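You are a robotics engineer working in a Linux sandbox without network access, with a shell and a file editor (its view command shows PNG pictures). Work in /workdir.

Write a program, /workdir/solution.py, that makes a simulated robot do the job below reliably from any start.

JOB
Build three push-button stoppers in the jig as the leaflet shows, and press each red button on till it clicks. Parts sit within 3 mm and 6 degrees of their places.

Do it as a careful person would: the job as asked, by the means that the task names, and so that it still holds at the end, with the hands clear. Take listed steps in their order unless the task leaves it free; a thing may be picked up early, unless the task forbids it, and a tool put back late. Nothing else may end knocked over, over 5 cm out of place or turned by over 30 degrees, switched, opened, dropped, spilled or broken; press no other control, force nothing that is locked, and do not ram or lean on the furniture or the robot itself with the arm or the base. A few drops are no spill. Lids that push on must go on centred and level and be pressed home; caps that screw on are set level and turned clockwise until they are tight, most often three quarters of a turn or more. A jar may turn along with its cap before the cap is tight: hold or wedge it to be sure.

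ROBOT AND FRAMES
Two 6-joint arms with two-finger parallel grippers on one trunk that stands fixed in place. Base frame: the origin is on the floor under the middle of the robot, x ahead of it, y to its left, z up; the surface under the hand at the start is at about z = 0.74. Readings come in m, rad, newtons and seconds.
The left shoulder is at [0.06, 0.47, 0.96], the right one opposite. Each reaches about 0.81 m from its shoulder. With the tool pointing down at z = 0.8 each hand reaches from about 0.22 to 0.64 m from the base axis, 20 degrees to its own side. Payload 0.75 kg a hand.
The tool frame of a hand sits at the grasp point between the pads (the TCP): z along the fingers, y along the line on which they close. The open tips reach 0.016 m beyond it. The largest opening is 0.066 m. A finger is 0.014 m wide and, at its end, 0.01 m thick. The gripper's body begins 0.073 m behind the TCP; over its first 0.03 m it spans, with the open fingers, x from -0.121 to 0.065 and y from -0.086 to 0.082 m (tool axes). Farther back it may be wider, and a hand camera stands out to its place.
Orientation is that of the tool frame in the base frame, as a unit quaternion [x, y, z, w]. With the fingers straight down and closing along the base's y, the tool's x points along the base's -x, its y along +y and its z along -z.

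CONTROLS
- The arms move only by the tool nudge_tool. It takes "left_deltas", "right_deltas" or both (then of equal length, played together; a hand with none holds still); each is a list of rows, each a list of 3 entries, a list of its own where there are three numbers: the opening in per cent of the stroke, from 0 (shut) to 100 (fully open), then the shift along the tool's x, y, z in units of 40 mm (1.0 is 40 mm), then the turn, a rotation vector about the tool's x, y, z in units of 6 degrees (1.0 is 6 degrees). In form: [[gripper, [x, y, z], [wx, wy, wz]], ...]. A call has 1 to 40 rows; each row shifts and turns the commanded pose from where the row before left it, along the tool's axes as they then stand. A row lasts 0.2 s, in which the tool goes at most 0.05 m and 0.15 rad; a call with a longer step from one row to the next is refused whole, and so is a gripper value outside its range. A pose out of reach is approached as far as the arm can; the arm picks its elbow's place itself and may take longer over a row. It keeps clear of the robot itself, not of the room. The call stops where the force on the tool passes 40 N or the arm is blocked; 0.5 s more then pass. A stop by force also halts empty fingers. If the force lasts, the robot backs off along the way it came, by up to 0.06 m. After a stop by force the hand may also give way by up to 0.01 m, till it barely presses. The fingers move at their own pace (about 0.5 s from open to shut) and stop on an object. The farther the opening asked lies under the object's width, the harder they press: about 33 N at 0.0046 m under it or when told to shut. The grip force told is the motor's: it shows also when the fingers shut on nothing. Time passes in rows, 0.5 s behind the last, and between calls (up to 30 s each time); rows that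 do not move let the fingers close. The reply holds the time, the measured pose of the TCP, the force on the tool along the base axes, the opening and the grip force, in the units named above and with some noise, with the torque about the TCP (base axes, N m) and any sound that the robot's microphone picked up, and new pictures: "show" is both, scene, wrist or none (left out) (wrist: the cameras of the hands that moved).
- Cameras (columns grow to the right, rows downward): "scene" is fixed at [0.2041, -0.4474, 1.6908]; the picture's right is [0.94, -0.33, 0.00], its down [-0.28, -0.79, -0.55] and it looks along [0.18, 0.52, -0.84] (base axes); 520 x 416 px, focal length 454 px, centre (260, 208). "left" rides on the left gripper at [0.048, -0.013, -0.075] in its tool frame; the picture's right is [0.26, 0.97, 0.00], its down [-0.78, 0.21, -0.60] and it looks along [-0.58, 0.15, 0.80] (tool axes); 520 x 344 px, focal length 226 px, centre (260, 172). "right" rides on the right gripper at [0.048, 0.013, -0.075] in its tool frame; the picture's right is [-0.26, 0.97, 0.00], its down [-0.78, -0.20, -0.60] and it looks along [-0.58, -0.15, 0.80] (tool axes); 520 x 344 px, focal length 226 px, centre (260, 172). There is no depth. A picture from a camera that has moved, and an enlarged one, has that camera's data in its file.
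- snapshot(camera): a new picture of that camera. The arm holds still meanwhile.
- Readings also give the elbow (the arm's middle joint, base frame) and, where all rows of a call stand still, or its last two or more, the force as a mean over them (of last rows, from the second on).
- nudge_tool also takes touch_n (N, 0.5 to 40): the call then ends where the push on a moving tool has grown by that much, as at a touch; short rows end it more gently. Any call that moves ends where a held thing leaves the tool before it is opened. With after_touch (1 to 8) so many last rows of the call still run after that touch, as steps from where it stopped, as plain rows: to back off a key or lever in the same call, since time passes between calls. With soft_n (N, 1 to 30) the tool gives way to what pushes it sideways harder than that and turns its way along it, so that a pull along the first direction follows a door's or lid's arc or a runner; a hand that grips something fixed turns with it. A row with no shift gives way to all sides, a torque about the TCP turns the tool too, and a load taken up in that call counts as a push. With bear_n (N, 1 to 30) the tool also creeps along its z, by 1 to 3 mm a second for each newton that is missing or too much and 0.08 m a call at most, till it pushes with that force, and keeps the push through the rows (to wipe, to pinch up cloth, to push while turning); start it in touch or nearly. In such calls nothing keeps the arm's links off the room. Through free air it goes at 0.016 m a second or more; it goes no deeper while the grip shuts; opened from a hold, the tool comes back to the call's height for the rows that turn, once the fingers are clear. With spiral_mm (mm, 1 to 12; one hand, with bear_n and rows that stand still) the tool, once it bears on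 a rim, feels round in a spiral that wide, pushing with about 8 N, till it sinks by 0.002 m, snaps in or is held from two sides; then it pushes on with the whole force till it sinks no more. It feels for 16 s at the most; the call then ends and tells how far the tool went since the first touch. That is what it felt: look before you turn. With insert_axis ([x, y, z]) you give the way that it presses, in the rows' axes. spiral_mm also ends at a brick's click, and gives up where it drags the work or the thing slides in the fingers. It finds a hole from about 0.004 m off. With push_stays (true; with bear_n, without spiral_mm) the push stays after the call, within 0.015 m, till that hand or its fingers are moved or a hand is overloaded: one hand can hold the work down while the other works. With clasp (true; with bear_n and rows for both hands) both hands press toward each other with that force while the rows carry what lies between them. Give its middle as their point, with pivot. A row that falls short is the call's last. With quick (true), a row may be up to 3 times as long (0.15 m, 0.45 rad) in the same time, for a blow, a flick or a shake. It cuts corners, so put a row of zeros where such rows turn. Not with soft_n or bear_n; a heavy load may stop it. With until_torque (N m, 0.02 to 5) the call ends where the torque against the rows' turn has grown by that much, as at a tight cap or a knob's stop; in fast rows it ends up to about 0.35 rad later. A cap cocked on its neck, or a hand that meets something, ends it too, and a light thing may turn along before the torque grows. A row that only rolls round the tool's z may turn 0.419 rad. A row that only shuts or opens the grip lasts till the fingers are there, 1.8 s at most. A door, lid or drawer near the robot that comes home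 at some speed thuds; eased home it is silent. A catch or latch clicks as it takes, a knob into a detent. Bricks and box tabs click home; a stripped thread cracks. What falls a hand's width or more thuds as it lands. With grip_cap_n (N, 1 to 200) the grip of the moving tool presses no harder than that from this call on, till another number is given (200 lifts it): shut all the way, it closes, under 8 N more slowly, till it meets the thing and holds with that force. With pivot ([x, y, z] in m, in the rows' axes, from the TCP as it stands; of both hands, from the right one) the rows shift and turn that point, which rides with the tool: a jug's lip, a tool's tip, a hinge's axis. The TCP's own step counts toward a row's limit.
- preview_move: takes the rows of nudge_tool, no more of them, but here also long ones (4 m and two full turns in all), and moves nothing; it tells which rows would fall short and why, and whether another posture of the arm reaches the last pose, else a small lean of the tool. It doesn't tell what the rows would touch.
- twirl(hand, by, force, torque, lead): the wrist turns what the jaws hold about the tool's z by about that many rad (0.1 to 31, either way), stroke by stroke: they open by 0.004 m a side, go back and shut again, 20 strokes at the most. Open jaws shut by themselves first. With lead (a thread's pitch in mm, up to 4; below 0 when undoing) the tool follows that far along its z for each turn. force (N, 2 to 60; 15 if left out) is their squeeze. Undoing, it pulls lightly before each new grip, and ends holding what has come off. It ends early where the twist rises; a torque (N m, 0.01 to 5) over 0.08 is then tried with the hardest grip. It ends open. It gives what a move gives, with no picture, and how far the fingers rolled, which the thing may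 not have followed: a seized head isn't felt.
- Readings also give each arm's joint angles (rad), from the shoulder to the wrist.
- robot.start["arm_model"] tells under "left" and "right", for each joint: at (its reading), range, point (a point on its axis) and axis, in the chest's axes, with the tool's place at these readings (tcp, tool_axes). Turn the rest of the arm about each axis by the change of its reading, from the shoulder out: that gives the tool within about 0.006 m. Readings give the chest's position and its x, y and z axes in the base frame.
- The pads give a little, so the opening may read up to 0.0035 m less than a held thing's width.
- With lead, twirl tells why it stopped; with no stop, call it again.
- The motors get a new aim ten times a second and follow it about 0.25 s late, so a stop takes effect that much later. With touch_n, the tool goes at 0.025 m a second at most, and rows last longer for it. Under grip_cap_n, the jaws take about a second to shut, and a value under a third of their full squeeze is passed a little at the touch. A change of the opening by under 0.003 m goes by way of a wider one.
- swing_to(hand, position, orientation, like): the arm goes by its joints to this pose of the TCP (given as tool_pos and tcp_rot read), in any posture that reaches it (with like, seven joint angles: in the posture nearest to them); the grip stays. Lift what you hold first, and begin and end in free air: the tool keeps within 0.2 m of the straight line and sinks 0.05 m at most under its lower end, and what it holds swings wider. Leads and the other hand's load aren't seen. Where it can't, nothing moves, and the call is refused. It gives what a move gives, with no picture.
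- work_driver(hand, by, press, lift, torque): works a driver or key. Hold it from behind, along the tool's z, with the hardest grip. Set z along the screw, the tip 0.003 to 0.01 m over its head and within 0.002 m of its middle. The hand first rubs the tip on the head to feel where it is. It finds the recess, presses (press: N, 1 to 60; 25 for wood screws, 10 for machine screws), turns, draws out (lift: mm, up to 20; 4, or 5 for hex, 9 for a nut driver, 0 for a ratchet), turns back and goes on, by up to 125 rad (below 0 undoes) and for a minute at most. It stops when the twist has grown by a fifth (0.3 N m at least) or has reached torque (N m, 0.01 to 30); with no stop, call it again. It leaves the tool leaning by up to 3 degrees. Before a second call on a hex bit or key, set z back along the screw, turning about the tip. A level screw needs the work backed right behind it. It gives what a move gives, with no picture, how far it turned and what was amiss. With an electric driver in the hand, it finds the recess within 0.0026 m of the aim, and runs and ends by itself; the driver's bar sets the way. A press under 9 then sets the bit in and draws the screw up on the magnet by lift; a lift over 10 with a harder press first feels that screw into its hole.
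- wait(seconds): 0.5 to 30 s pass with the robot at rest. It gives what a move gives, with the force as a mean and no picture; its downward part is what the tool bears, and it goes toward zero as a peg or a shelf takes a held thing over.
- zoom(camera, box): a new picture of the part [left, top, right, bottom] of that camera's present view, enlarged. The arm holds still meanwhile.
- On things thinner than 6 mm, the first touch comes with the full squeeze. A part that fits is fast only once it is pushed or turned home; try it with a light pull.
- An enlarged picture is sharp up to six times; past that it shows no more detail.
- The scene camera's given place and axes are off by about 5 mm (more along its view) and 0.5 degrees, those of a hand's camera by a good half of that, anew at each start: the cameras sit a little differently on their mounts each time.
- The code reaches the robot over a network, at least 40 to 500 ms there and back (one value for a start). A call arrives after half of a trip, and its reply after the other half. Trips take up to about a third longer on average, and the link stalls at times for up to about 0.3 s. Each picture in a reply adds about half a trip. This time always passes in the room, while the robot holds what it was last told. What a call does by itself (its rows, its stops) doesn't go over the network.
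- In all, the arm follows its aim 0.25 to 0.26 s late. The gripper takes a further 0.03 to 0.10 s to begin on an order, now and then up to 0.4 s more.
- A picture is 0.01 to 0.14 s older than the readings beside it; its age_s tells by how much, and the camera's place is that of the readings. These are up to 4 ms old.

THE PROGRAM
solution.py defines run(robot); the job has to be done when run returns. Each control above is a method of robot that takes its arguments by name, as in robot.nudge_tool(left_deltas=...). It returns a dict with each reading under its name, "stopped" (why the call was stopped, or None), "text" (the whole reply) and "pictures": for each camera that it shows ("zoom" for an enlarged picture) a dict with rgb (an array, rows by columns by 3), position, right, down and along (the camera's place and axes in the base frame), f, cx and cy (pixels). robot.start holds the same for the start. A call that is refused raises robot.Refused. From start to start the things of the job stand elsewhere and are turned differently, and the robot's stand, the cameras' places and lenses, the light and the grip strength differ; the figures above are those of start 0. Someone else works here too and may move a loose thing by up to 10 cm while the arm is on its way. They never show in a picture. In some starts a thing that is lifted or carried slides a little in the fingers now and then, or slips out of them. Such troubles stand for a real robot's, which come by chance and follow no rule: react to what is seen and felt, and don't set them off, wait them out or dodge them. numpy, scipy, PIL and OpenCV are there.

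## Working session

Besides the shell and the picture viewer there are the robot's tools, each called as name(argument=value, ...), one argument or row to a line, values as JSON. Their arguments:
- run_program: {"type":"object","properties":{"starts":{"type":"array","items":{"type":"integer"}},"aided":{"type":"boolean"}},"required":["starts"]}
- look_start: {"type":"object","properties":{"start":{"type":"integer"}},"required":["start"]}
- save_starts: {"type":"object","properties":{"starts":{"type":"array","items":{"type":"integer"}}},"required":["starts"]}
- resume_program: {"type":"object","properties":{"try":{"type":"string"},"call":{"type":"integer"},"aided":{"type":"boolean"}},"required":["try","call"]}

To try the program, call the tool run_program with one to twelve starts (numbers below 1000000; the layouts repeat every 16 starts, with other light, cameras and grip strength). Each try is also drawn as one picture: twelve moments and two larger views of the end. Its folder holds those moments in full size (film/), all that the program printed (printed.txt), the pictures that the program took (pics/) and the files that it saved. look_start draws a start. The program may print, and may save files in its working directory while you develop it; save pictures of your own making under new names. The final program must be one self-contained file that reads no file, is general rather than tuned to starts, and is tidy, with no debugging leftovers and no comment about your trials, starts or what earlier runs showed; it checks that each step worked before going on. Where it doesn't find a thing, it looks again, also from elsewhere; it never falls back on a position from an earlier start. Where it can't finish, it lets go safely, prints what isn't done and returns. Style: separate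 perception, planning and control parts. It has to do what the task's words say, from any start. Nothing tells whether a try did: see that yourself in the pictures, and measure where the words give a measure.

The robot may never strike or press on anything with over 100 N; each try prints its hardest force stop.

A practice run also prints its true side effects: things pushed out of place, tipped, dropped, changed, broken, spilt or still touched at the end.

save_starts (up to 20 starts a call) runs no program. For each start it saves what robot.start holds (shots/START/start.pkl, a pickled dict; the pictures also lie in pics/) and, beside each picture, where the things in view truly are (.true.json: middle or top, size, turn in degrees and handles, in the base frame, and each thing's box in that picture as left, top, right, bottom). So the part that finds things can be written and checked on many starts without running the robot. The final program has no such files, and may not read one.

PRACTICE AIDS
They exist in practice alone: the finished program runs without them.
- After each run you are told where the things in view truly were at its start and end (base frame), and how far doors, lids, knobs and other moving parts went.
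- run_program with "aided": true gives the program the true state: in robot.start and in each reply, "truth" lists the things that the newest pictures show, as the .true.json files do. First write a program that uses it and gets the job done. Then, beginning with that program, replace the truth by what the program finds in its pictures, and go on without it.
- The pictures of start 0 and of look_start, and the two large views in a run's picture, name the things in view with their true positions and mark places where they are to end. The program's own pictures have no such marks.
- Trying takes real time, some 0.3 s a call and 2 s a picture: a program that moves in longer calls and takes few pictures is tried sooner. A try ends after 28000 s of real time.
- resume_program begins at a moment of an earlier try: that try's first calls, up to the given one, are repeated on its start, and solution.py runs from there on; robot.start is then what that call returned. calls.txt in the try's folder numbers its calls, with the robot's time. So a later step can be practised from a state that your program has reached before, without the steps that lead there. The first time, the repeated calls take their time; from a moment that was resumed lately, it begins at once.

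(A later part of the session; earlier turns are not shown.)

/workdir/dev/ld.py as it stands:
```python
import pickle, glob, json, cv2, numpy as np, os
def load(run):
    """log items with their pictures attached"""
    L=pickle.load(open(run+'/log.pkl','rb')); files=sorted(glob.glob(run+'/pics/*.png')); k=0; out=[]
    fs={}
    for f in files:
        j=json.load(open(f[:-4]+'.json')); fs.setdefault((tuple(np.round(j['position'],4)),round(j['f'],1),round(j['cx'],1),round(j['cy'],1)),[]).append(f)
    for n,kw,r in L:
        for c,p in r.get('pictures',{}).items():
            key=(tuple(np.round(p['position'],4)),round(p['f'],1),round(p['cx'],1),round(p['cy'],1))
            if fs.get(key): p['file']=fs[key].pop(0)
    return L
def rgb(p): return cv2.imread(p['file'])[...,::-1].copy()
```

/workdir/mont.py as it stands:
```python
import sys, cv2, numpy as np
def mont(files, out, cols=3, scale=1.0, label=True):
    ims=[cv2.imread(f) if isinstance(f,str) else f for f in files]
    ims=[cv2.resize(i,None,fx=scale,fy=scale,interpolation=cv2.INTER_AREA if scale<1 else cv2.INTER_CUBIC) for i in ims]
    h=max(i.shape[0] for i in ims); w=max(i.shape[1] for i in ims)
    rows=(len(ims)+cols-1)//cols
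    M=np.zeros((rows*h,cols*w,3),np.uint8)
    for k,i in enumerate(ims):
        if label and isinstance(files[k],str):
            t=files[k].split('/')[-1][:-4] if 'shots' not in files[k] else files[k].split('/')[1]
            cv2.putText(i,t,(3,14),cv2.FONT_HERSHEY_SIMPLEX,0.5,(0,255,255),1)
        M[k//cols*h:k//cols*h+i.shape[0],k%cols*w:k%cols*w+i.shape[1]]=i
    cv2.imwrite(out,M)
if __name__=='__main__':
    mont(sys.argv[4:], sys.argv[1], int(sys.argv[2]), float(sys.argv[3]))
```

```bash
cd /workdir && cat src/30_perception.py
```

```text
# ======================================================================================
# Perception
# ======================================================================================

ARC = 6 * MM                                # outlines are matched in pieces of this length
ALONG_ARC = np.linspace(-0.4, 0.4, 5)


@dataclass(frozen=True, eq=False)
class Shot:
    """A picture of a hand's camera, with the joint readings and the opening it was taken at."""
    picture: dict
    q: np.ndarray
    opening: float


class View:
    """A shot, placed in the jig frame by a calibration."""

    def __init__(self, shot, calibration):
        self.shot = shot
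        self.tool = calibration.tool(shot.q)
        self.eye = self.tool @ calibration.eye
        self.focal = shot.picture["f"] * calibration.lens
        self.centre = np.array([shot.picture["cx"], shot.picture["cy"]]) - 0.5
        self.rgb = np.float32(shot.picture["rgb"])
        self.tone = cv2.GaussianBlur(16 * np.sqrt(self.rgb + 8), (0, 0), 0.8)
        brightest = np.percentile(self.rgb[::3, ::3], 99.7, axis=(0, 1))
        self.glare = cv2.erode(np.float32(np.all(self.rgb > 0.94 * brightest, axis=2)), np.ones((2, 2)))
        self.clear = np.ones(self.rgb.shape[:2], np.float32)
        for corners in finger_corners(shot.opening):
            hull = cv2.convexHull(np.int32(np.round(self.pixels(self.tool.out(corners)))))
            cv2.fillConvexPoly(self.clear, hull, 0)
        self.clear = cv2.erode(self.clear, np.ones((5, 5)), borderValue=0)

    def pixels(self, points):
        local = self.eye.into(points)
        return local[..., :2] / np.maximum(local[..., 2:], MM) * self.focal + self.centre

    def scale(self, point):
        """Pixels per metre at a point."""
        return self.focal / np.linalg.norm(point - self.eye.place)


def sample(image, pixels, border=cv2.BORDER_REPLICATE):
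    flat = np.float32(pixels).reshape(len(pixels), -1, 2)
    values = cv2.remap(image, flat, None, cv2.INTER_LINEAR, borderMode=border)
    return values.reshape(pixels.shape[:-1] + image.shape[2:])


def edge_field(tone, faint):
    """Per pixel, the edge's strength (0 to 1) and that strength along the doubled angle of its normal."""
    across, down = (cv2.Sobel(tone, -1, *order, scale=1 / 8) for order in ((1, 0), (0, 1)))
    xx, yy, xy = ((a * b).sum(2) for a, b in ((across, across), (down, down), (across, down)))
    return np.dstack([xx + yy, xx - yy, 2 * xy]) / (xx + yy + faint ** 2)[..., None]


def doubled(vectors):
    x, y = np.moveaxis(unit(vectors), -1, 0)
    return np.stack([x * x - y * y, 2 * x * y], -1)


# ---- outlines ------------------------------------------------------------------------

def pieces(start, end, length=ARC):
    """A straight edge, as pieces of five points each."""
    count = max(1, round(np.linalg.norm(end - start) / length))
    return start + ((np.arange(count)[:, None] + 0.5 + ALONG_ARC) / count)[..., None] * (end - start)


def hidden(points, eye, rings):
    """Which points of a solid of revolution the eye cannot see."""
    ray, skin = eye - points, 0.2 * MM
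    nearest = -(points[..., :2] * ray[..., :2]).sum(-1) / (ray[..., :2] ** 2).sum(-1)
    covered = np.zeros(points.shape[:-1], bool)
    for inner, outer, bottom, top in np.array(rings) * MM:
        enter = np.maximum((bottom + skin - points[..., 2]) / ray[..., 2], 0)
        leave = (top - skin - points[..., 2]) / ray[..., 2]
        first, last, least = (np.linalg.norm(points[..., :2] + t[..., None] * ray[..., :2], axis=-1)
                              for t in (enter, leave, np.clip(nearest, enter, np.maximum(enter, leave))))
        covered |= (leave > enter) & (least < outer - skin) & (np.maximum(first, last) > inner + skin)
    return covered


def outline(shape, eye):
    """The pieces of a shape's rims and flanks that an eye sees, all in the shape's frame."""
    arcs = []
    for radius, height in np.array(shape.rims) * MM:
        count = max(8, round(2 * np.pi * radius / ARC))
        angle = (np.arange(count)[:, None] + ALONG_ARC) * 2 * np.pi / count
        arcs.append(np.dstack([radius * np.cos(angle), radius * np.sin(angle), np.full_like(angle, height)]))
    for (radius, bottom, top), sign in product(np.array(shape.walls) * MM, (-1, 1)):
        angle = np.arctan2(eye[1], eye[0]) + sign * np.arccos(min(1, radius / np.linalg.norm(eye[:2])))
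        flank = radius * np.array([np.cos(angle), np.sin(angle), 0])
        arcs.append(pieces(flank + bottom * UP, flank + top * UP))
    arcs = np.concatenate(arcs)
    return arcs[~hidden(arcs, eye, shape.rings).any(1)]


def finger_outline(opening):
    """The edges of the fingers' ends that stand against the background, about FINGERTIP."""
    arcs = []
    for corners in finger_corners(opening):
        near_outer, near_inner, far_inner, _, back_outer, _, back_inner, _ = corners[:8] - FINGERTIP
        arcs += [pieces(*edge, ARC / 2)
                 for edge in ((near_outer, back_outer), (near_inner, far_inner), (far_inner, back_inner))]
    return np.concatenate(arcs)


# ---- fitting an outline to a picture -------------------------------------------------

@dataclass(frozen=True)
class Fit:
    pose: Pose
    sureness: np.ndarray                    # the inverse covariance of its place, from the picture alone
    support: float                          # the share of it in view, glare aside, that lies on an edge
    seen: float                             # the share of the outline that is in view


def normals(pixels):
    tangent = unit(np.gradient(pixels, axis=1))
    return tangent[..., ::-1] * [1, -1]


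def disc(radius, spacing):
    steps = np.linspace(-radius, radius, 2 * int(radius / spacing) + 1)
    return np.array([point for point in product(steps, steps) if np.hypot(*point) <= radius])


def best_shift(view, pixels, reach):
    """The shift in the picture, by up to reach pixels, that lays most of an outline on edges."""
    blur = max(reach / 14, 0.7)
    edges = edge_field(cv2.GaussianBlur(view.tone, (0, 0), blur), 12 / blur)[..., 1:]
    shifts = disc(reach, blur)
    score = (sample(edges, pixels + shifts[:, None, None]) * doubled(normals(pixels))).sum(-1).mean((1, 2))
    return shifts[np.argmax(score - 0.03 * (shifts ** 2).sum(1) / reach ** 2)]


def edge_offsets(view, pixels, reach):
    """How far along its normal each piece lies from the likeliest edge, and that edge's strength."""
    steps = np.arange(-reach - 1, reach + 1.1, 0.5)
    profile = sample(view.tone, pixels[:, None] + normals(pixels)[:, None] * steps[:, None, None]).mean(2)
    slope, steps = np.linalg.norm(profile[:, 2:] - profile[:, :-2], axis=2), steps[2:-2]
    before, here, after = slope[:, :-2], slope[:, 1:-1], slope[:, 2:]
    merit = np.where((here >= before) & (here > after), np.minimum(here, 15) / (1 + (2 * steps / reach) ** 2), 0)
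    best = np.arange(len(pixels)), merit.argmax(1)
    between = 0.25 * (before - after) / np.minimum(before - 2 * here + after, -1e-6)
    return steps[best[1]] + between[best], np.where(merit[best] > 0, here[best], 0)


def fit_outline(view, arcs, guess, doubt, reach, mask=None):
    """Moves an outline from a guessed pose onto the picture's edges.

    doubt: how far the guess may be off, along and about its own axes; reach: how far to search.
    """
    shown = sample(view.clear if mask is None else mask, view.pixels(guess.out(arcs)), cv2.BORDER_CONSTANT)
    seen, arcs = np.mean(shown.min(1) > 0.5), arcs[shown.min(1) > 0.5]
    if len(arcs) < 6:
        return Fit(guess, np.zeros((3, 3)), 0.0, seen)

    def placed(change):
        return guess @ Pose(change[:3], turn(change[3:]))

    change, scale = np.zeros(6), view.scale(guess.place)
    shift, grain = best_shift(view, view.pixels(guess.out(arcs)), reach * scale), max(0.5, 0.12 * MM * scale)
    for spread in (3, 2, 1.5, 1, 1, 1):
        pixels = view.pixels(placed(change).out(arcs))
        normal = normals(pixels)[:, 2]
        offset, strength = edge_offsets(view, pixels + shift, np.ceil(3 * grain * np.sqrt(spread)))
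        weight = np.clip(strength / 4 - 0.3, 0, 1) / (1 + (offset / (grain * spread)) ** 2) / grain ** 2
        rows = np.stack([((view.pixels(placed(change + step).out(arcs[:, 2])) - pixels[:, 2]) * normal).sum(1)
                         for step in 1e-5 * np.eye(6)], 1) / 1e-5
        told, prior = rows.T * weight @ rows, np.diag(np.asarray(doubt, float) ** -2)
        change += np.linalg.solve(told + prior, rows.T * weight @ (offset + normal @ shift) - prior @ change)
        shift = np.zeros(2)
    on_edge = (strength > 2) & (np.abs(offset) < 2 * grain)
    support = on_edge.sum() / max(np.sum(on_edge | (sample(view.glare, pixels).mean(1) < 0.6)), len(arcs) / 2)
    return Fit(placed(change), guess.axes @ told[:3, :3] @ guess.axes.T, support, seen)


def fit_coils(view, arcs, guess, doubt, reach):
    """Moves a spring to where the picture has edges along its wires and calm around it."""
    middle = guess.out(arcs).mean((0, 1))
    wires, scale = view.pixels(guess.out(arcs))[:, ::2], view.scale(middle)
    hull = cv2.convexHull(np.float32(wires.reshape(-1, 2)))[:, 0]
    border = np.concatenate([np.linspace(a, b, 1 + int(np.linalg.norm(b - a) / (2 * MM * scale)), endpoint=False)
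                             for a, b in zip(hull, np.roll(hull, -1, 0))])
    calm = border + normals(border[None])[0] * (1.3 * MM * scale + 1.5)
    edges = cv2.GaussianBlur(edge_field(view.tone, 7), (0, 0), 0.35 * MM * scale)
    shifts = disc(reach * scale, max(0.7, 0.3 * MM * scale))

    def around(pixels):
        pixels = pixels.reshape(-1, 2) + shifts[:, None]
        shown = sample(view.clear, pixels, cv2.BORDER_CONSTANT)
        return sample(edges, pixels) * (shown / (shown.mean(1, keepdims=True) + 0.1))[..., None]

    along = np.c_[np.full(wires.size // 2, 0.5), doubled(normals(wires)).reshape(-1, 2)]
    score = (around(wires) * along).sum(2).mean(1) - around(calm)[..., 0].mean(1)
    rows = (view.pixels(middle + 1e-5 * guess.axes.T) - view.pixels(middle)) / 1e-5 / (0.3 * MM * scale)
    prior = np.diag(np.asarray(doubt[:3], float) ** -2)
    change = np.linalg.solve(rows @ rows.T + prior, rows @ shifts[score.argmax()] / (0.3 * MM * scale))
    seen = sample(view.clear, wires + shifts[score.argmax()], cv2.BORDER_CONSTANT).mean()
    return Fit(guess @ Pose(change), guess.axes @ rows @ rows.T @ guess.axes.T, 2 * score.max(), seen)


def fit_shape(view, shape, guess, doubt, reach):
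    arcs = outline(shape, guess.into(view.eye.place))
    return (fit_coils if shape.coiled else fit_outline)(view, arcs, guess, doubt, reach)


# ---- searching the table -------------------------------------------------------------

class Raster:
    """A view, laid flat on level planes over a rectangle of the table."""

    def __init__(self, view, low, high, cell):
        self.view, self.cell, self.layers = view, cell, {}
        self.places = np.dstack(np.meshgrid(*(np.arange(a, b, cell) for a, b in zip(low, high)), 0))[..., :3]
        self.sharp = cv2.GaussianBlur(view.tone, (0, 0), 0.4 * cell * view.scale(self.places.mean((0, 1))))

    def layer(self, height):
        """Where the plane at this height (in millimetres) is in view, its colours, and its edges."""
        if height not in self.layers:
            pixels = self.view.pixels(self.places + height * MM * UP)
            shown = sample(self.view.clear, pixels, cv2.BORDER_CONSTANT)
            self.layers[height] = shown, sample(self.view.rgb, pixels), edge_field(sample(self.sharp, pixels), 5)
        return self.layers[height]

    def band(self, inner, outer):
        """A ring between two radii (in millimetres) as a filter, and the directions within it."""
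        inner, outer = inner * MM / self.cell, outer * MM / self.cell
        steps = np.arange(-int(outer) - 1, int(outer) + 2)
        offsets = np.dstack(np.meshgrid(steps, steps))
        distance = np.linalg.norm(offsets, axis=2)
        weights = np.clip(np.minimum(distance - inner, outer - distance) + 1, 0, 1)
        return weights / weights.sum(), offsets

    def mean(self, values, inner, outer, height):
        """For each place, the mean of values over the part of a ring that is in view, and that part."""
        shown, (weights, _) = self.layer(height)[0], self.band(inner, outer)
        share = cv2.filter2D(shown, -1, weights, borderType=cv2.BORDER_CONSTANT)
        return cv2.filter2D(values * shown, -1, weights, borderType=cv2.BORDER_CONSTANT) / (share + 0.05), share

    def rim(self, radius, height):
        """For each place, how well a circle about it lies on edges (up to 1), and its share in view."""
        (shown, _, edges), (weights, offsets) = self.layer(height), self.band(radius, radius)
        share = self.mean(shown, radius, radius, height)[1]
        total = sum(cv2.filter2D(edges[..., 1 + k] * shown, -1, weights * doubled(offsets)[..., k],
                                 borderType=cv2.BORDER_CONSTANT) for k in range(2))
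        return total / (share + 0.05), share


def evidence(raster, kind):
    """For each place, how much the view speaks for such a part standing there, and how well it sees it."""
    _, rgb, edges = raster.layer(kind.face[2])
    colour, share = raster.mean(kind.colour(*np.moveaxis(rgb, 2, 0)), *kind.face)
    if kind is not SPRING:
        form, share = raster.rim(*kind.shape.rims[0])
        return colour * np.maximum(form, 0), share
    # Coils have no plain rim: they show as a knot of edges with calm around it.
    knot, *direction = (raster.mean(edges[..., k], *kind.face)[0] for k in range(3))
    around = raster.mean(edges[..., 0], 15, 22, kind.face[2])[0]
    return colour * np.maximum(knot - 0.5 * np.hypot(*direction) - 0.7 * around, 0), share


def find_parts(views, low, high, cell=1.5 * MM, kinds=KINDS):
    """What the views together show standing within a rectangle: (score, kind, place), the best first."""
    totals, weights, found = dict.fromkeys(kinds, 0), dict.fromkeys(kinds, 0.1), []
    for view in views:
        raster = Raster(view, low, high, cell)
        steep = unit(view.eye.place - raster.places)[..., 2]
        for kind in kinds:
            score, share = evidence(raster, kind)
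            trust = ramp(share, 0.4, 1) * steep ** 4
            totals[kind] += trust * cv2.GaussianBlur(cv2.dilate(np.float32(score), np.ones((3, 3))), (0, 0), 1)
            weights[kind] += trust
    for kind in kinds:
        score = np.where(np.all(np.abs(raster.places[..., :2]) < PLATE, axis=2), 0, totals[kind] / weights[kind])
        peaks = (score == maximum_filter(score, int(20 * MM / cell))) & (score > 0.12)
        found += [(value, kind, place) for value, place in zip(score[peaks], raster.places[peaks])]
    return sorted(found, key=lambda item: -item[0])


def find_jig(view):
    """The likeliest pose of the jig in a view, and how much of its nests shows there (up to 3)."""
    under = view.eye.place[:2]
    raster = Raster(view, under - 0.3, under + 0.3, 1.5 * MM)
    rims = [np.prod(raster.rim(*rim), axis=0) for rim in NEST.rims[:2]]
    score = maximum_filter(np.minimum(*rims), 5)
    best = 0.0, None
    for heading, stretch in product(np.arange(-12, 13, 2) * DEG, (0.94, 1, 1.06)):
        axes = turn(heading * UP)
        total = sum(np.roll(score, -np.int32(np.round(stretch * (axes @ nest)[1::-1] / raster.cell)), (0, 1))
                    for nest in NESTS)
        if total.max() > best[0]:
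            best = total.max(), Pose(raster.places.reshape(-1, 3)[total.argmax()], axes)
    return best


# ---- calibrating an arm --------------------------------------------------------------

@dataclass(frozen=True)
class Sighting:
    """A known point as the camera saw it. Without joint readings, the point is one of the tool."""
    q: np.ndarray
    point: np.ndarray
    seen: np.ndarray                        # in the camera's frame, at the told focal length
    weight: np.ndarray

    @classmethod
    def of(cls, view, fit, q, point, calibration):
        seen = view.eye.into(fit.pose.place)
        spread = (4 * np.linalg.inv(view.eye.axes.T @ fit.sureness @ view.eye.axes + 100 * np.eye(3))
                  + np.outer(seen, seen) * 0.005 ** 2 + np.eye(3) * (0.3 * MM) ** 2)
        return cls(q, point, seen / [1, 1, calibration.lens], np.linalg.cholesky(np.linalg.inv(spread)).T)

    def miss(self, calibration):
        point = self.point if self.q is None else calibration.tool(self.q).into(self.point)
        return self.weight @ (calibration.eye.into(point) / [1, 1, calibration.lens] - self.seen)


def calibrate(calibration, sightings):
    """The calibration that best explains the sightings."""
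    start = calibration.values / Calibration.DOUBT
    expected = np.zeros_like(start)
    expected[[0, 1, 5]] = start[[0, 1, 5]]              # the jig may stand anywhere on the table

    def misses(scaled):
        trial = replace(calibration, values=scaled * Calibration.DOUBT)
        errors = np.array([sighting.miss(trial) for sighting in sightings])
        return np.r_[(errors / (1 + (errors ** 2).sum(1, keepdims=True) / 9) ** 0.3).ravel(), scaled - expected]

    best = least_squares(misses, start, ftol=1e-4).x
    return replace(calibration, values=best * Calibration.DOUBT)


def sight_fingers(shot, calibration):
    view = View(shot, calibration)
    tip = view.tool @ Pose(FINGERTIP)
    fit = max((fit_outline(view, finger_outline(shot.opening), tip.moved(depth * view.eye.axes[:, 2]),
                           [5 * MM] * 3 + [0.005] * 3, 7 * MM, mask=np.ones_like(view.clear))
               for depth in np.linspace(-10, 10, 7) * MM), key=lambda fit: fit.support)
    return [Sighting.of(view, fit, None, FINGERTIP, calibration)] if fit.support > 0.7 else []


def sight_nests(shot, calibration, reach):
    view, sightings = View(shot, calibration), []
    for nest in NESTS:
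        fit = fit_shape(view, NEST, Pose(nest), [reach] * 3 + [0.005] * 3, reach)
        if fit.seen > 0.55 and fit.support > 0.55:
            sightings.append(Sighting.of(view, fit, shot.q, nest, calibration))
    return sightings


# ---- close looks ---------------------------------------------------------------------

def colour_share(view, kind, pose):
    """How much of a part's face, as far as it is in view, has the part's colour."""
    inner, outer, height = np.array(kind.face) * MM
    points = np.array([(radius * np.cos(angle), radius * np.sin(angle), height)
                       for radius in np.linspace(inner, outer, 5) for angle in np.arange(0, 360, 10) * DEG])
    pixels = view.pixels(pose.out(points))[None]
    shown = sample(view.clear, pixels, cv2.BORDER_CONSTANT)
    return (kind.colour(*np.moveaxis(sample(view.rgb, pixels), 2, 0)) * shown).sum() / (shown.sum() + 1)


def locate(view, kind, near):
    """Where a part of this kind stands on the table, within about a centimetre of a place, or None."""
    reach = 12 * MM
    if kind is not SPRING:
        found = find_parts([view], near[:2] - 60 * MM, near[:2] + 60 * MM, MM, [kind])
        near, reach = next((place for _, _, place in found if np.linalg.norm(place - near) < reach), None), 4 * MM
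        if near is None:
            return None
    fit = fit_shape(view, kind.shape, Pose(near), [reach, reach, MM, 0.005, 0.005, 0.005], reach)
    return fit.pose.place if fit.seen > 0.6 and fit.support > 0.45 else None


def in_hand(view, kind, expected, doubt):
    """The fit of a held part, with its pose in the tool frame. The pads keep it in their middle plane.

    doubt: how far it may be from the expected pose, across and along its own axis.
    If it is not there, it may have slid down or swung about the line on which the fingers close.
    """
    pinch = Pose(min(kind.grip + 8 * MM, (kind.grip + kind.shape.height) / 2) * UP)

    def fit_from(slide, swing):
        guess = view.tool @ expected @ pinch.moved(-slide * UP, [0, swing, 0]) @ pinch.inverse()
        return fit_shape(view, kind.shape, guess,
                         [doubt[0], 0.2 * MM, doubt[1], 0.005, 0.06 if swing else 0.02, 0.005], 3.5 * MM)

    fit = fit_from(0, 0)
    if fit.support < 0.78:
        other = max([fit_from(slide * MM, 0) for slide in (4, 8, 12, 16)]
                    + [fit_from(0, swing * DEG) for swing in (-30, -20, -10, 10, 20, 30)],
                    key=lambda other: other.support)
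        fit = other if other.support > fit.support + 0.15 else fit
    return replace(fit, pose=view.tool.inverse() @ fit.pose)


def in_stack(view, kind, stack):
    """The pose of a part that was put into a stack, at whichever height it has come to rest, or None."""
    around = [(NEST, 0)] + [(other.shape, other.seat) for other in stack.kinds]

    def fit_at(height):
        rings = tuple((inner, outer, bottom + (seat - height) / MM, top + (seat - height) / MM)
                      for shape, seat in around for inner, outer, bottom, top in shape.rings)
        return fit_shape(view, replace(kind.shape, rings=kind.shape.rings + rings), Pose(stack.place + height * UP),
                         [MM, MM, 1.5 * MM, 0.02, 0.02, 0.005], 2.5 * MM)

    fit = fit_at(kind.seat)
    high = max((fit_at(height) for height in np.arange(kind.seat + 4 * MM, kind.entry + 4 * MM, 4 * MM)),
               key=lambda fit: fit.support)
    fit = high if high.support > fit.support + 0.15 else fit
    return fit.pose if min(fit.support, colour_share(view, kind, fit.pose)) > 0.47 else None


def seated(kind, pose, stack):
    """Whether a part lies where it belongs. A spring that is on the stem at all does."""
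    offset = pose.place - stack.place
    return kind is SPRING or (np.hypot(*offset[:2]) < 3.5 * MM and offset[2] < kind.seat + 4 * MM)
```

```bash
cd /workdir && cat dev/shim.py dev/lib.py tmp/e1.py tmp/l1.py; ls runs | tail -12
```

```text
# ------------------------------ development shim ------------------------------
import pickle as _pk, time as _tm, traceback as _tb
np.set_printoptions(precision=1, suppress=True, linewidth=200)
_EV = []
class _Log:
    def __init__(s, robot):
        s.r=robot; s.start=robot.start; s.Refused=robot.Refused; s.items=[('start',{},s.strip(robot.start))]
    def strip(s,r):
        d={k:v for k,v in r.items() if k!='pictures'}
        d['pictures']={c:{k:v for k,v in p.items() if k!='rgb'} for c,p in (r.get('pictures') or {}).items()}
        return d
    def __getattr__(s,n):
        def f(**kw):
            r=getattr(s.r,n)(**kw); s.items.append((n,kw,s.strip(r)))
            for p in (r.get('pictures') or {}).values(): p['call']=len(s.items)-1
            return r
        return f
def _plain(x):
    if isinstance(x,Pose): return ('Pose',x.place,x.axes)
    if isinstance(x,Kind): return ('Kind',x.name)
    if isinstance(x,Shot): return ('Shot',x.picture.get('call'),x.q,x.opening)
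    if isinstance(x,View): return ('View',_plain(x.shot),x._cal.chain.side,x._cal.values)
    if isinstance(x,Calibration): return ('Cal',x.chain.side,x.values)
    if isinstance(x,Arm): return ('Arm',x.side,x.q,x.aim,x.calibration.values)
    if isinstance(x,Assembly): return None
    if isinstance(x,Handling): return ['H',_plain(x.way),_plain(x.held)]
    if isinstance(x,Planner) or callable(x): return None
    if hasattr(x,'__dataclass_fields__'): return (type(x).__name__,{k:_plain(getattr(x,k)) for k in x.__dataclass_fields__})
    if isinstance(x,(list,tuple)): return [_plain(v) for v in x]
    return x
_vi=View.__init__
def _vinit(s,shot,cal): s._cal=cal; _vi(s,shot,cal)
View.__init__=_vinit
def _spy(f,name):
    def g(*a,**k):
        e=dict(name=name,call=len(_RB.items),args=_plain(a),kw={x:_plain(v) for x,v in k.items()}); _EV.append(e)
        try: r=f(*a,**k); e['out']=_plain(r); return r
        except Exception as x: e['err']=repr(x); raise
        finally: e['end']=len(_RB.items)
    return g
for _n in _SPIED_F:
    if _n in globals(): globals()[_n]=_spy(globals()[_n],_n)
for _c,_n in _SPIED_M:
    if hasattr(globals()[_c],_n): setattr(globals()[_c],_n,_spy(getattr(globals()[_c],_n),_n))
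_run=run
def run(robot):
    global _RB
    _RB=_Log(robot); t=_tm.time()
    try: (globals().get('main') or _run)(_RB)
    except Exception: print(_tb.format_exc()[-900:])
    finally:
        _pk.dump(_RB.items,open('log.pkl','wb')); _pk.dump(_EV,open('events.pkl','wb')); print('calls',len(_RB.items),'real',round(_tm.time()-t),'cpu',round(_tm.process_time()))
"""offline helpers: the solution's sources + logged runs"""
import sys,glob,pickle,time,json,os
sys.path[:0]=['/workdir','/workdir/dev']
for f in sorted(glob.glob('/workdir/src/[0-9]*.py')): exec(compile(open(f).read(),f,'exec'))
from ld import load, rgb
from mont import mont
np.set_printoptions(precision=2,suppress=True,linewidth=200)
def shots(run):
    L=load(run); st=L[0][2]; cal={s:Calibration.as_told(st,s) for s in SIDES}; out=[]; last=st; truth={}
    for n,kw,r in L:
        if 'left_tool_pos' in r: last=r
        if n in('zoom','snapshot') and kw['camera'] in SIDES:
            s=kw['camera']; p=list(r['pictures'].values())[0]
            if 'file' not in p: continue
            p['rgb']=rgb(p); p['truth']=r.get('truth'); out.append((s,n,Shot(p,cal[s].chain.read(last),last[s+'_grip_width'])))
    return cal,out
def draw(view,pts,s=1,col=(255,0,255),im=None,mask=False):
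    if im is None:
        im=np.uint8(view.rgb*.7+(76*(1-view.clear[...,None])*[1,0,1] if mask else view.rgb*.3))[...,::-1].copy()
        if s!=1: im=cv2.resize(im,None,fx=s,fy=s,interpolation=cv2.INTER_CUBIC)
    for u in (view.pixels(np.reshape(pts,(-1,3)))+.5)*s-.5:
        if abs(u).max()<5000: cv2.circle(im,(int(u[0]*16),int(u[1]*16)),8,col,-1,cv2.LINE_AA,4)
    return im
NAMES={'stopper valve':VALVE,'valve seal':SEAL,'stopper body':BODY,'button spring':SPRING,'push button':BUTTON}
def truths(S):
    T={}
    for s,n,sh in S:
        for t in sh.picture['truth'] or []:
            if t['name'] in NAMES: T[(t['name'],tuple(t['centre']))]=(NAMES[t['name']],np.array(t['centre']))
    return list(T.values())
def quickcal(cal,S,side):
    T=[sh for s,n,sh in S if s==side and n=='snapshot']; G=sight_fingers([sh for s,n,sh in S if s==side and n=='zoom'][0],cal[side]); c=calibrate(cal[side],G)
    J=[find_jig(View(sh,c)) for sh in T]; k=int(np.argmax([a for a,p in J])); b=J[k][1].inverse(); v=c.values.copy(); v[:3]=b.place; v[3:6]=turn_between(np.eye(3),b.axes); c=replace(c,values=v)
    c=calibrate(c,G+sight_nests(T[k],c,.008))
    for r in (.012,.005):
        N=sum((sight_nests(sh,c,r) for sh in T),[]); c=calibrate(c,G+N)
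    return c,T,N
class SceneView(View):
    def __init__(s,p):
        s.eye=Pose(np.array(p['position'])-.74*UP,Rotation.from_matrix(np.array([p[k] for k in('right','down','along')]).T).as_matrix()); s.focal=p['f']; s.centre=np.array([p['cx'],p['cy']])-.5
        s.rgb=np.float32(p['rgb']); s.tone=cv2.GaussianBlur(16*np.sqrt(s.rgb+8),(0,0),.6); s.clear=np.ones(s.rgb.shape[:2],np.float32)
KN={k.name:k for k in KINDS}
class Run:
    def __init__(s,run):
        s.dir=run; s.L=load(run); s.E=pickle.load(open(run+'/events.pkl','rb')); s.cal={x:Calibration.as_told(s.L[0][2],x) if 'rgb' in s.L[0][2]['pictures'].get(x,{}) or True else None for x in SIDES}
    def un(s,x):
        if isinstance(x,tuple) and len(x) and isinstance(x[0],str):
            t=x[0]
            if t=='Pose': return Pose(x[1],x[2])
            if t=='Kind': return KN[x[1]]
            if t=='Shot':
                p=dict(next(iter(s.L[x[1]][2]['pictures'].values()))); p['rgb']=rgb(p); p['call']=x[1]; p['truth']=s.L[x[1]][2].get('truth'); return Shot(p,x[2],x[3])
            if t=='Cal': return replace(s.cal[x[1]],values=x[2])
            if t=='View': v=View(s.un(x[1]),replace(s.cal[x[2]],values=x[3])); v.cal=replace(s.cal[x[2]],values=x[3]); return v
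            if t=='Arm': return x
            return globals()[t](**{k:s.un(v) for k,v in x[1].items()})
        if isinstance(x,list): return [s.un(v) for v in x]
        return x
    def ev(s,name): return [e for e in s.E if e['name']==name]
    def clock(s,c):
        while 'clock' not in s.L[min(c,len(s.L)-1)][2]: c-=1
        return s.L[min(c,len(s.L)-1)][2]['clock']
    def track(s,e,within):
        """positions of the steered point during event e"""
        o=[]
        for x in s.ev('steer'):
            if within['call']<=x['call']<within['end']:
                a=x['args'][0]; c=replace(s.cal[a[1]],values=a[4]); A=Arm.__new__(Arm); A.calibration=c; A.chain=c.chain; A.q=a[2]; A.aim=a[3]; p=c.tool(a[2]).out(x['args'][1]); o.append(np.r_[(p-x['args'][2])[:2],p[2],A.pressure(),x['args'][3]]*1e3)
        return np.array(o)
def shown(v,shape,pose,size=(520,344)):
    return cv2.resize(draw(v,pose.out(outline(shape,pose.into(v.eye.place))[:,::2]),col=(0,255,0)),size)
def _jig(s):
    c=s.un(s.ev('calibrate')[-1]['out']); p=c.base.inverse().place
    return np.array([.39+.05*round((p[0]-.39)/.05),.04+.05*round((p[1]-.04)/.05),.74])
def _truth(s,call,kind):
    """[(foot x,y,z in the jig frame, tilt)] as told with that call"""
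    if not hasattr(s,'J'): s.J=_jig(s)
    return [(np.r_[t['centre'][:2],t['foot_top_z'][0]]-s.J,t['tilt']) for t in s.L[call][2].get('truth') or [] if NAMES.get(t['name']) is kind]
Run.truth=_truth
exec(open('dev/lib.py').read())
for run in sys.argv[1:]:
    if not os.path.exists(run+'/events.pkl'): continue
    R=Run(run); print(run[5:],end=' ')
    for i,e in enumerate(R.E):
        if e['name']=='carry_out':
            w=R.un(e['args'][0])[1]; sub=[x for x in R.E[i:] if e['call']<=x['call']<e['end']]; n=lambda k:sum(x['name']==k for x in sub); pecks=n('plunge')-n('grasp'); looks=n('in_stack')
            odd=(f"p{pecks}" if pecks>1 else '')+('P'*n('press'))+('R'*n('reseat'))+('i' if looks>n('inspect') else '')+e.get('err','')[9:36]+('' if e.get('out',True) else 'UNCONF')
            print(f"{w.part.kind.name[:2]}{w.side[0].upper()}{round(np.degrees(np.arcsin(-w.put.axes[2,0]))) or ''}{'' if w.stack else '>'}"+(f"@{e['call']}[{odd}]" if odd else ''),end=' ')
    print()
exec(open('dev/lib.py').read())
R=Run(sys.argv[1]); side=sys.argv[2]; c=[replace(R.cal[side],values=e['args'][0][4]) for e in R.ev('move') if e['args'][0][1]==side][-1]
for i in range(int(sys.argv[3]),int(sys.argv[4])):
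    n,kw,r=R.L[i]; names=[e['name'] for e in R.E if e['call']==i]
    if side+'_tool_pos' in r:
        T=c.tool(c.chain.read(r)); d=kw.get(side+'_deltas') or []
        print(i,n[:5],len(d),names,'tip',(T.out(FINGERTIP)*1e3).round(1),'w',round(r[side+'_grip_width']*1e3,1),'F',r[side+'_force'],r.get('heard') or '',(r.get('stopped') or '')[:60])
    else:
        k=[KN[x] for x in sys.argv[5:]]; print(i,n,names,[((p*1e3).round().tolist(),t) for kk in k for p,t in R.truth(i,kk)])
027_start8
027_start9
028_start10
028_start11
028_start20
028_start21
028_start22
028_start23
028_start30
028_start32
028_start35
028_start8
```

```bash
cd /workdir && python3 tmp/e1.py runs/028_start* ; for s in 22 23 30 32; do echo == $s; cat runs/028_start$s/printed.txt | tail -8; done; ls runs/028_start22
```

```text
028_start10 vaL vaR5 vaL10 seR seL seL10 boR boL15 boL24 spR spR5 spR24 buR buR5 buR20 
028_start11 vaR vaL5 vaL20 seL5 seL20 seR15 boR boR15 boL28 spR spR spR15 buR buR buR15@364[P] 
028_start20 vaL vaL vaL seL seL seL boL boL5 boR15 spL spL10 spR15 buL buR15 buL20 
028_start21 vaL vaL vaL seL seL seL20 boL boL5 boR15 spR spR20 spR28> spL buR buL buR20 
028_start22 vaL vaL10 vaR28 seL@133[there is no seal in the fin] seL seR seL15 boR10 boR20 boL20 spR spR5 spR24 buR buR5 buR20 
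028_start23 vaR vaL15 vaR28 seL15 seL> seR seL> seR@222[there is no seal in the fin] seR5 boR boR boR spR spR spR buR buR buR10 
028_start30 vaL vaL vaL seL seL seL boL boL boL5 spR10 spL20@305[p2a spring has turned in the ] spL15@361[there is no spring in the f] spL24 spL20 buL buL5 buL20 
028_start32 vaL vaL10 vaL28 seL seL seL15 boL boR10 boL10 spR spR15 spR32 buR@328[p2a button has turned in the ] buR@385[p2a button has turned in the ] buR buR15@465[p2a button has turned in the ] buR15 buL32 
028_start35 vaL vaL vaL10 seL seL seL10 boR boL boL10 spR spL spR10 buR buL buR10 
028_start8 vaL vaL vaL10 seL seL seL15 boL boR15 boL28 spR spL spR32 buR buR10 buR28 
== 22
Looking again, as there is no seal in the fingers.
All three stoppers are built and clicked.
calls 439 real 972 cpu 90
== 23
Looking again, as there is no seal in the fingers.
All three stoppers are built and clicked.
calls 474 real 1107 cpu 109
== 30
Looking again, as a spring has turned in the fingers.
Looking again, as there is no spring in the fingers.
All three stoppers are built and clicked.
calls 507 real 1163 cpu 92
== 32
Looking again, as a button has turned in the fingers.
Looking again, as a button has turned in the fingers.
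Looking again, as a button has turned in the fingers.
All three stoppers are built and clicked.
calls 570 real 1409 cpu 120
calls.txt
events.pkl
film
film.png
log.pkl
pics
printed.txt
solution.py
```

```bash
cd /workdir && python3 tmp/l1.py runs/028_start22 left 131 146 seal; echo; python3 tmp/l1.py runs/028_start23 right 220 234 seal; echo;  python3 tmp/l1.py runs/028_start30 left 359 374 spring
```

```text
131 nudge 0 ['in_stack', 'advance', 'move'] tip [-151.7  522.5  235.4] w 65.9 F [1.3, -0.4, -0.7]  
132 nudge 0 [] tip [-151.7  522.5  235.4] w 65.9 F [0.4, 0.4, -0.2]  
133 nudge 18 ['carry_out', 'pick', 'move'] tip [ 29.3 194.1  82.1] w 33.2 F [-9.9, 6.1, 0.6]  
134 swing 0 [] tip [ 29.8 193.2  82.5] w 33.2 F [-9.1, 6.0, 1.3]  
135 zoom [] [([28.0, 197.0, 0.0], 0), ([-95.0, -16.0, 0.0], 0), ([151.0, 148.0, 0.0], 0)]
136 nudge 4 ['locate', 'find_parts', 'grasp', 'move'] tip [ 28.3 195.1  32.1] w 33.2 F [0.8, -1.6, 3.2]  
137 nudge 2 ['plunge'] tip [ 28.1 195.8  30.6] w 33.2 F [-9.3, 6.5, 1.9]  
138 nudge 5 ['move'] tip [ 29.9 195.4   7. ] w 33.2 F [0.4, -0.6, 3.0]  
139 nudge 7 [] tip [ 29.4 196.6   6.4] w 0.0 F [0.8, -0.2, -1.5]  
140 nudge 3 ['come_clear'] tip [ 29.3 195.1   6.4] w 8.1 F [5.0, -4.2, -1.1]  
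141 nudge 5 ['move'] tip [ 29.1 195.8  80.6] w 8.1 F [1.0, 0.9, -5.9]  
142 nudge 3 [] tip [ 29.6 195.4  83.5] w 65.7 F [-0.8, 0.6, -3.2]  
143 swing 0 [] tip [ 29.6 195.3  83.6] w 65.7 F [-0.2, 0.4, -4.3]  
144 nudge 24 ['survey', 'move'] tip [ 12.6 148.5 194.8] w 65.7 F [-14.5, 11.7, -3.5]  
145 snapshot [] [([68.0, 210.0, 0.0], 0), ([-95.0, -16.0, 0.0], 0), ([151.0, 148.0, 0.0], 0)]

220 nudge 0 ['move'] tip [-103.1 -353.7  234.6] w 66.0 F [1.8, 0.2, -1.4]  
221 nudge 0 ['advance', 'move'] tip [-103.1 -353.8  234.7] w 66.0 F [1.4, 0.2, -0.9]  
222 nudge 24 ['carry_out', 'pick', 'move'] tip [-84.4 183.3  82.6] w 33.2 F [-6.7, -14.1, 1.0]  
223 swing 0 [] tip [-84.4 183.5  82.7] w 33.2 F [-2.6, -5.9, 1.5]  
224 zoom [] [([0.0, 0.0, 18.0], 0), ([-85.0, 180.0, 0.0], 0), ([0.0, 86.0, 18.0], 0)]
225 nudge 4 ['locate', 'find_parts', 'grasp', 'move'] tip [-82.4 181.3  29.7] w 33.2 F [-0.7, 1.9, 3.5]  
226 nudge 2 ['plunge'] tip [-83.8 179.8  26.6] w 33.2 F [-3.1, -8.0, 1.7]  
227 nudge 5 ['move'] tip [-83.7 180.7   3.4] w 33.2 F [0.5, -0.1, 3.0]  
228 nudge 7 [] tip [-84.  180.9   3.6] w 0.0 F [-0.7, -0.9, -1.1]  
229 nudge 3 ['come_clear'] tip [-82.7 181.4   3.8] w 7.9 F [-0.6, -3.1, 0.6]  
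230 nudge 5 ['move'] tip [-84.3 180.8  80.4] w 7.9 F [0.4, 1.8, -5.2]  
231 nudge 3 [] tip [-83.3 182.2  83.1] w 65.9 F [4.3, 9.5, -4.2]  
232 swing 0 [] tip [-83.2 182.4  83.3] w 65.9 F [-1.0, -2.6, -4.3]  
233 nudge 28 ['survey', 'move'] tip [ -68.  -363.3  194.8] w 65.9 F [-4.5, 1.0, -0.4]  

359 snapshot [] [([0.0, -86.0, 35.0], 0), ([-92.0, -287.0, 0.0], 0), ([-23.0, -249.0, 0.0], 0)]
360 nudge 0 ['find_parts', 'advance', 'move'] tip [-105.5  371.1  234.3] w 66.1 F [1.5, 0.1, -0.4]  
361 nudge 28 ['carry_out', 'pick', 'move'] tip [ -31.8 -212.6   82.2] w 32.2 F [-8.9, 15.2, 0.6]  
362 swing 0 [] tip [ -31.8 -212.7   82.3] w 32.2 F [-8.2, 15.5, 0.4]  
363 zoom [] [([0.0, -86.0, 35.0], 0), ([-92.0, -287.0, 0.0], 0), ([-23.0, -249.0, 0.0], 0)]
364 nudge 3 ['locate', 'grasp', 'move'] tip [ -27.5 -237.6   40.2] w 32.2 F [-10.4, 18.5, 1.7]  
365 nudge 2 ['plunge'] tip [ -28.2 -237.4   36.6] w 32.2 F [3.1, -4.6, 2.4]  
366 nudge 5 ['move'] tip [ -28.5 -236.8   12.8] w 32.2 F [-5.2, 8.4, 2.7]  
367 nudge 7 [] tip [ -28.1 -237.2   16. ] w 0.0 F [-8.4, 13.4, 1.3]  
368 nudge 3 ['come_clear'] tip [ -27.6 -238.2   16.1] w 8.0 F [6.7, -10.9, 0.1]  
369 nudge 5 ['move'] tip [ -31.9 -221.4   81. ] w 8.0 F [10.3, -19.4, -3.8]  
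370 nudge 3 [] tip [ -31.8 -221.2   79.2] w 65.8 F [0.4, -0.7, -0.7]  
371 swing 0 [] tip [ -32.5 -220.3   80. ] w 65.8 F [9.0, -16.8, -3.5]  
372 nudge 21 ['survey', 'move'] tip [-57.6 -95.3 196. ] w 65.8 F [-1.4, 3.3, -4.4]  
373 snapshot [] [([0.0, -86.0, 35.0], 0), ([-92.0, -287.0, 0.0], 0), ([-39.0, -266.0, 0.0], 0)]
```

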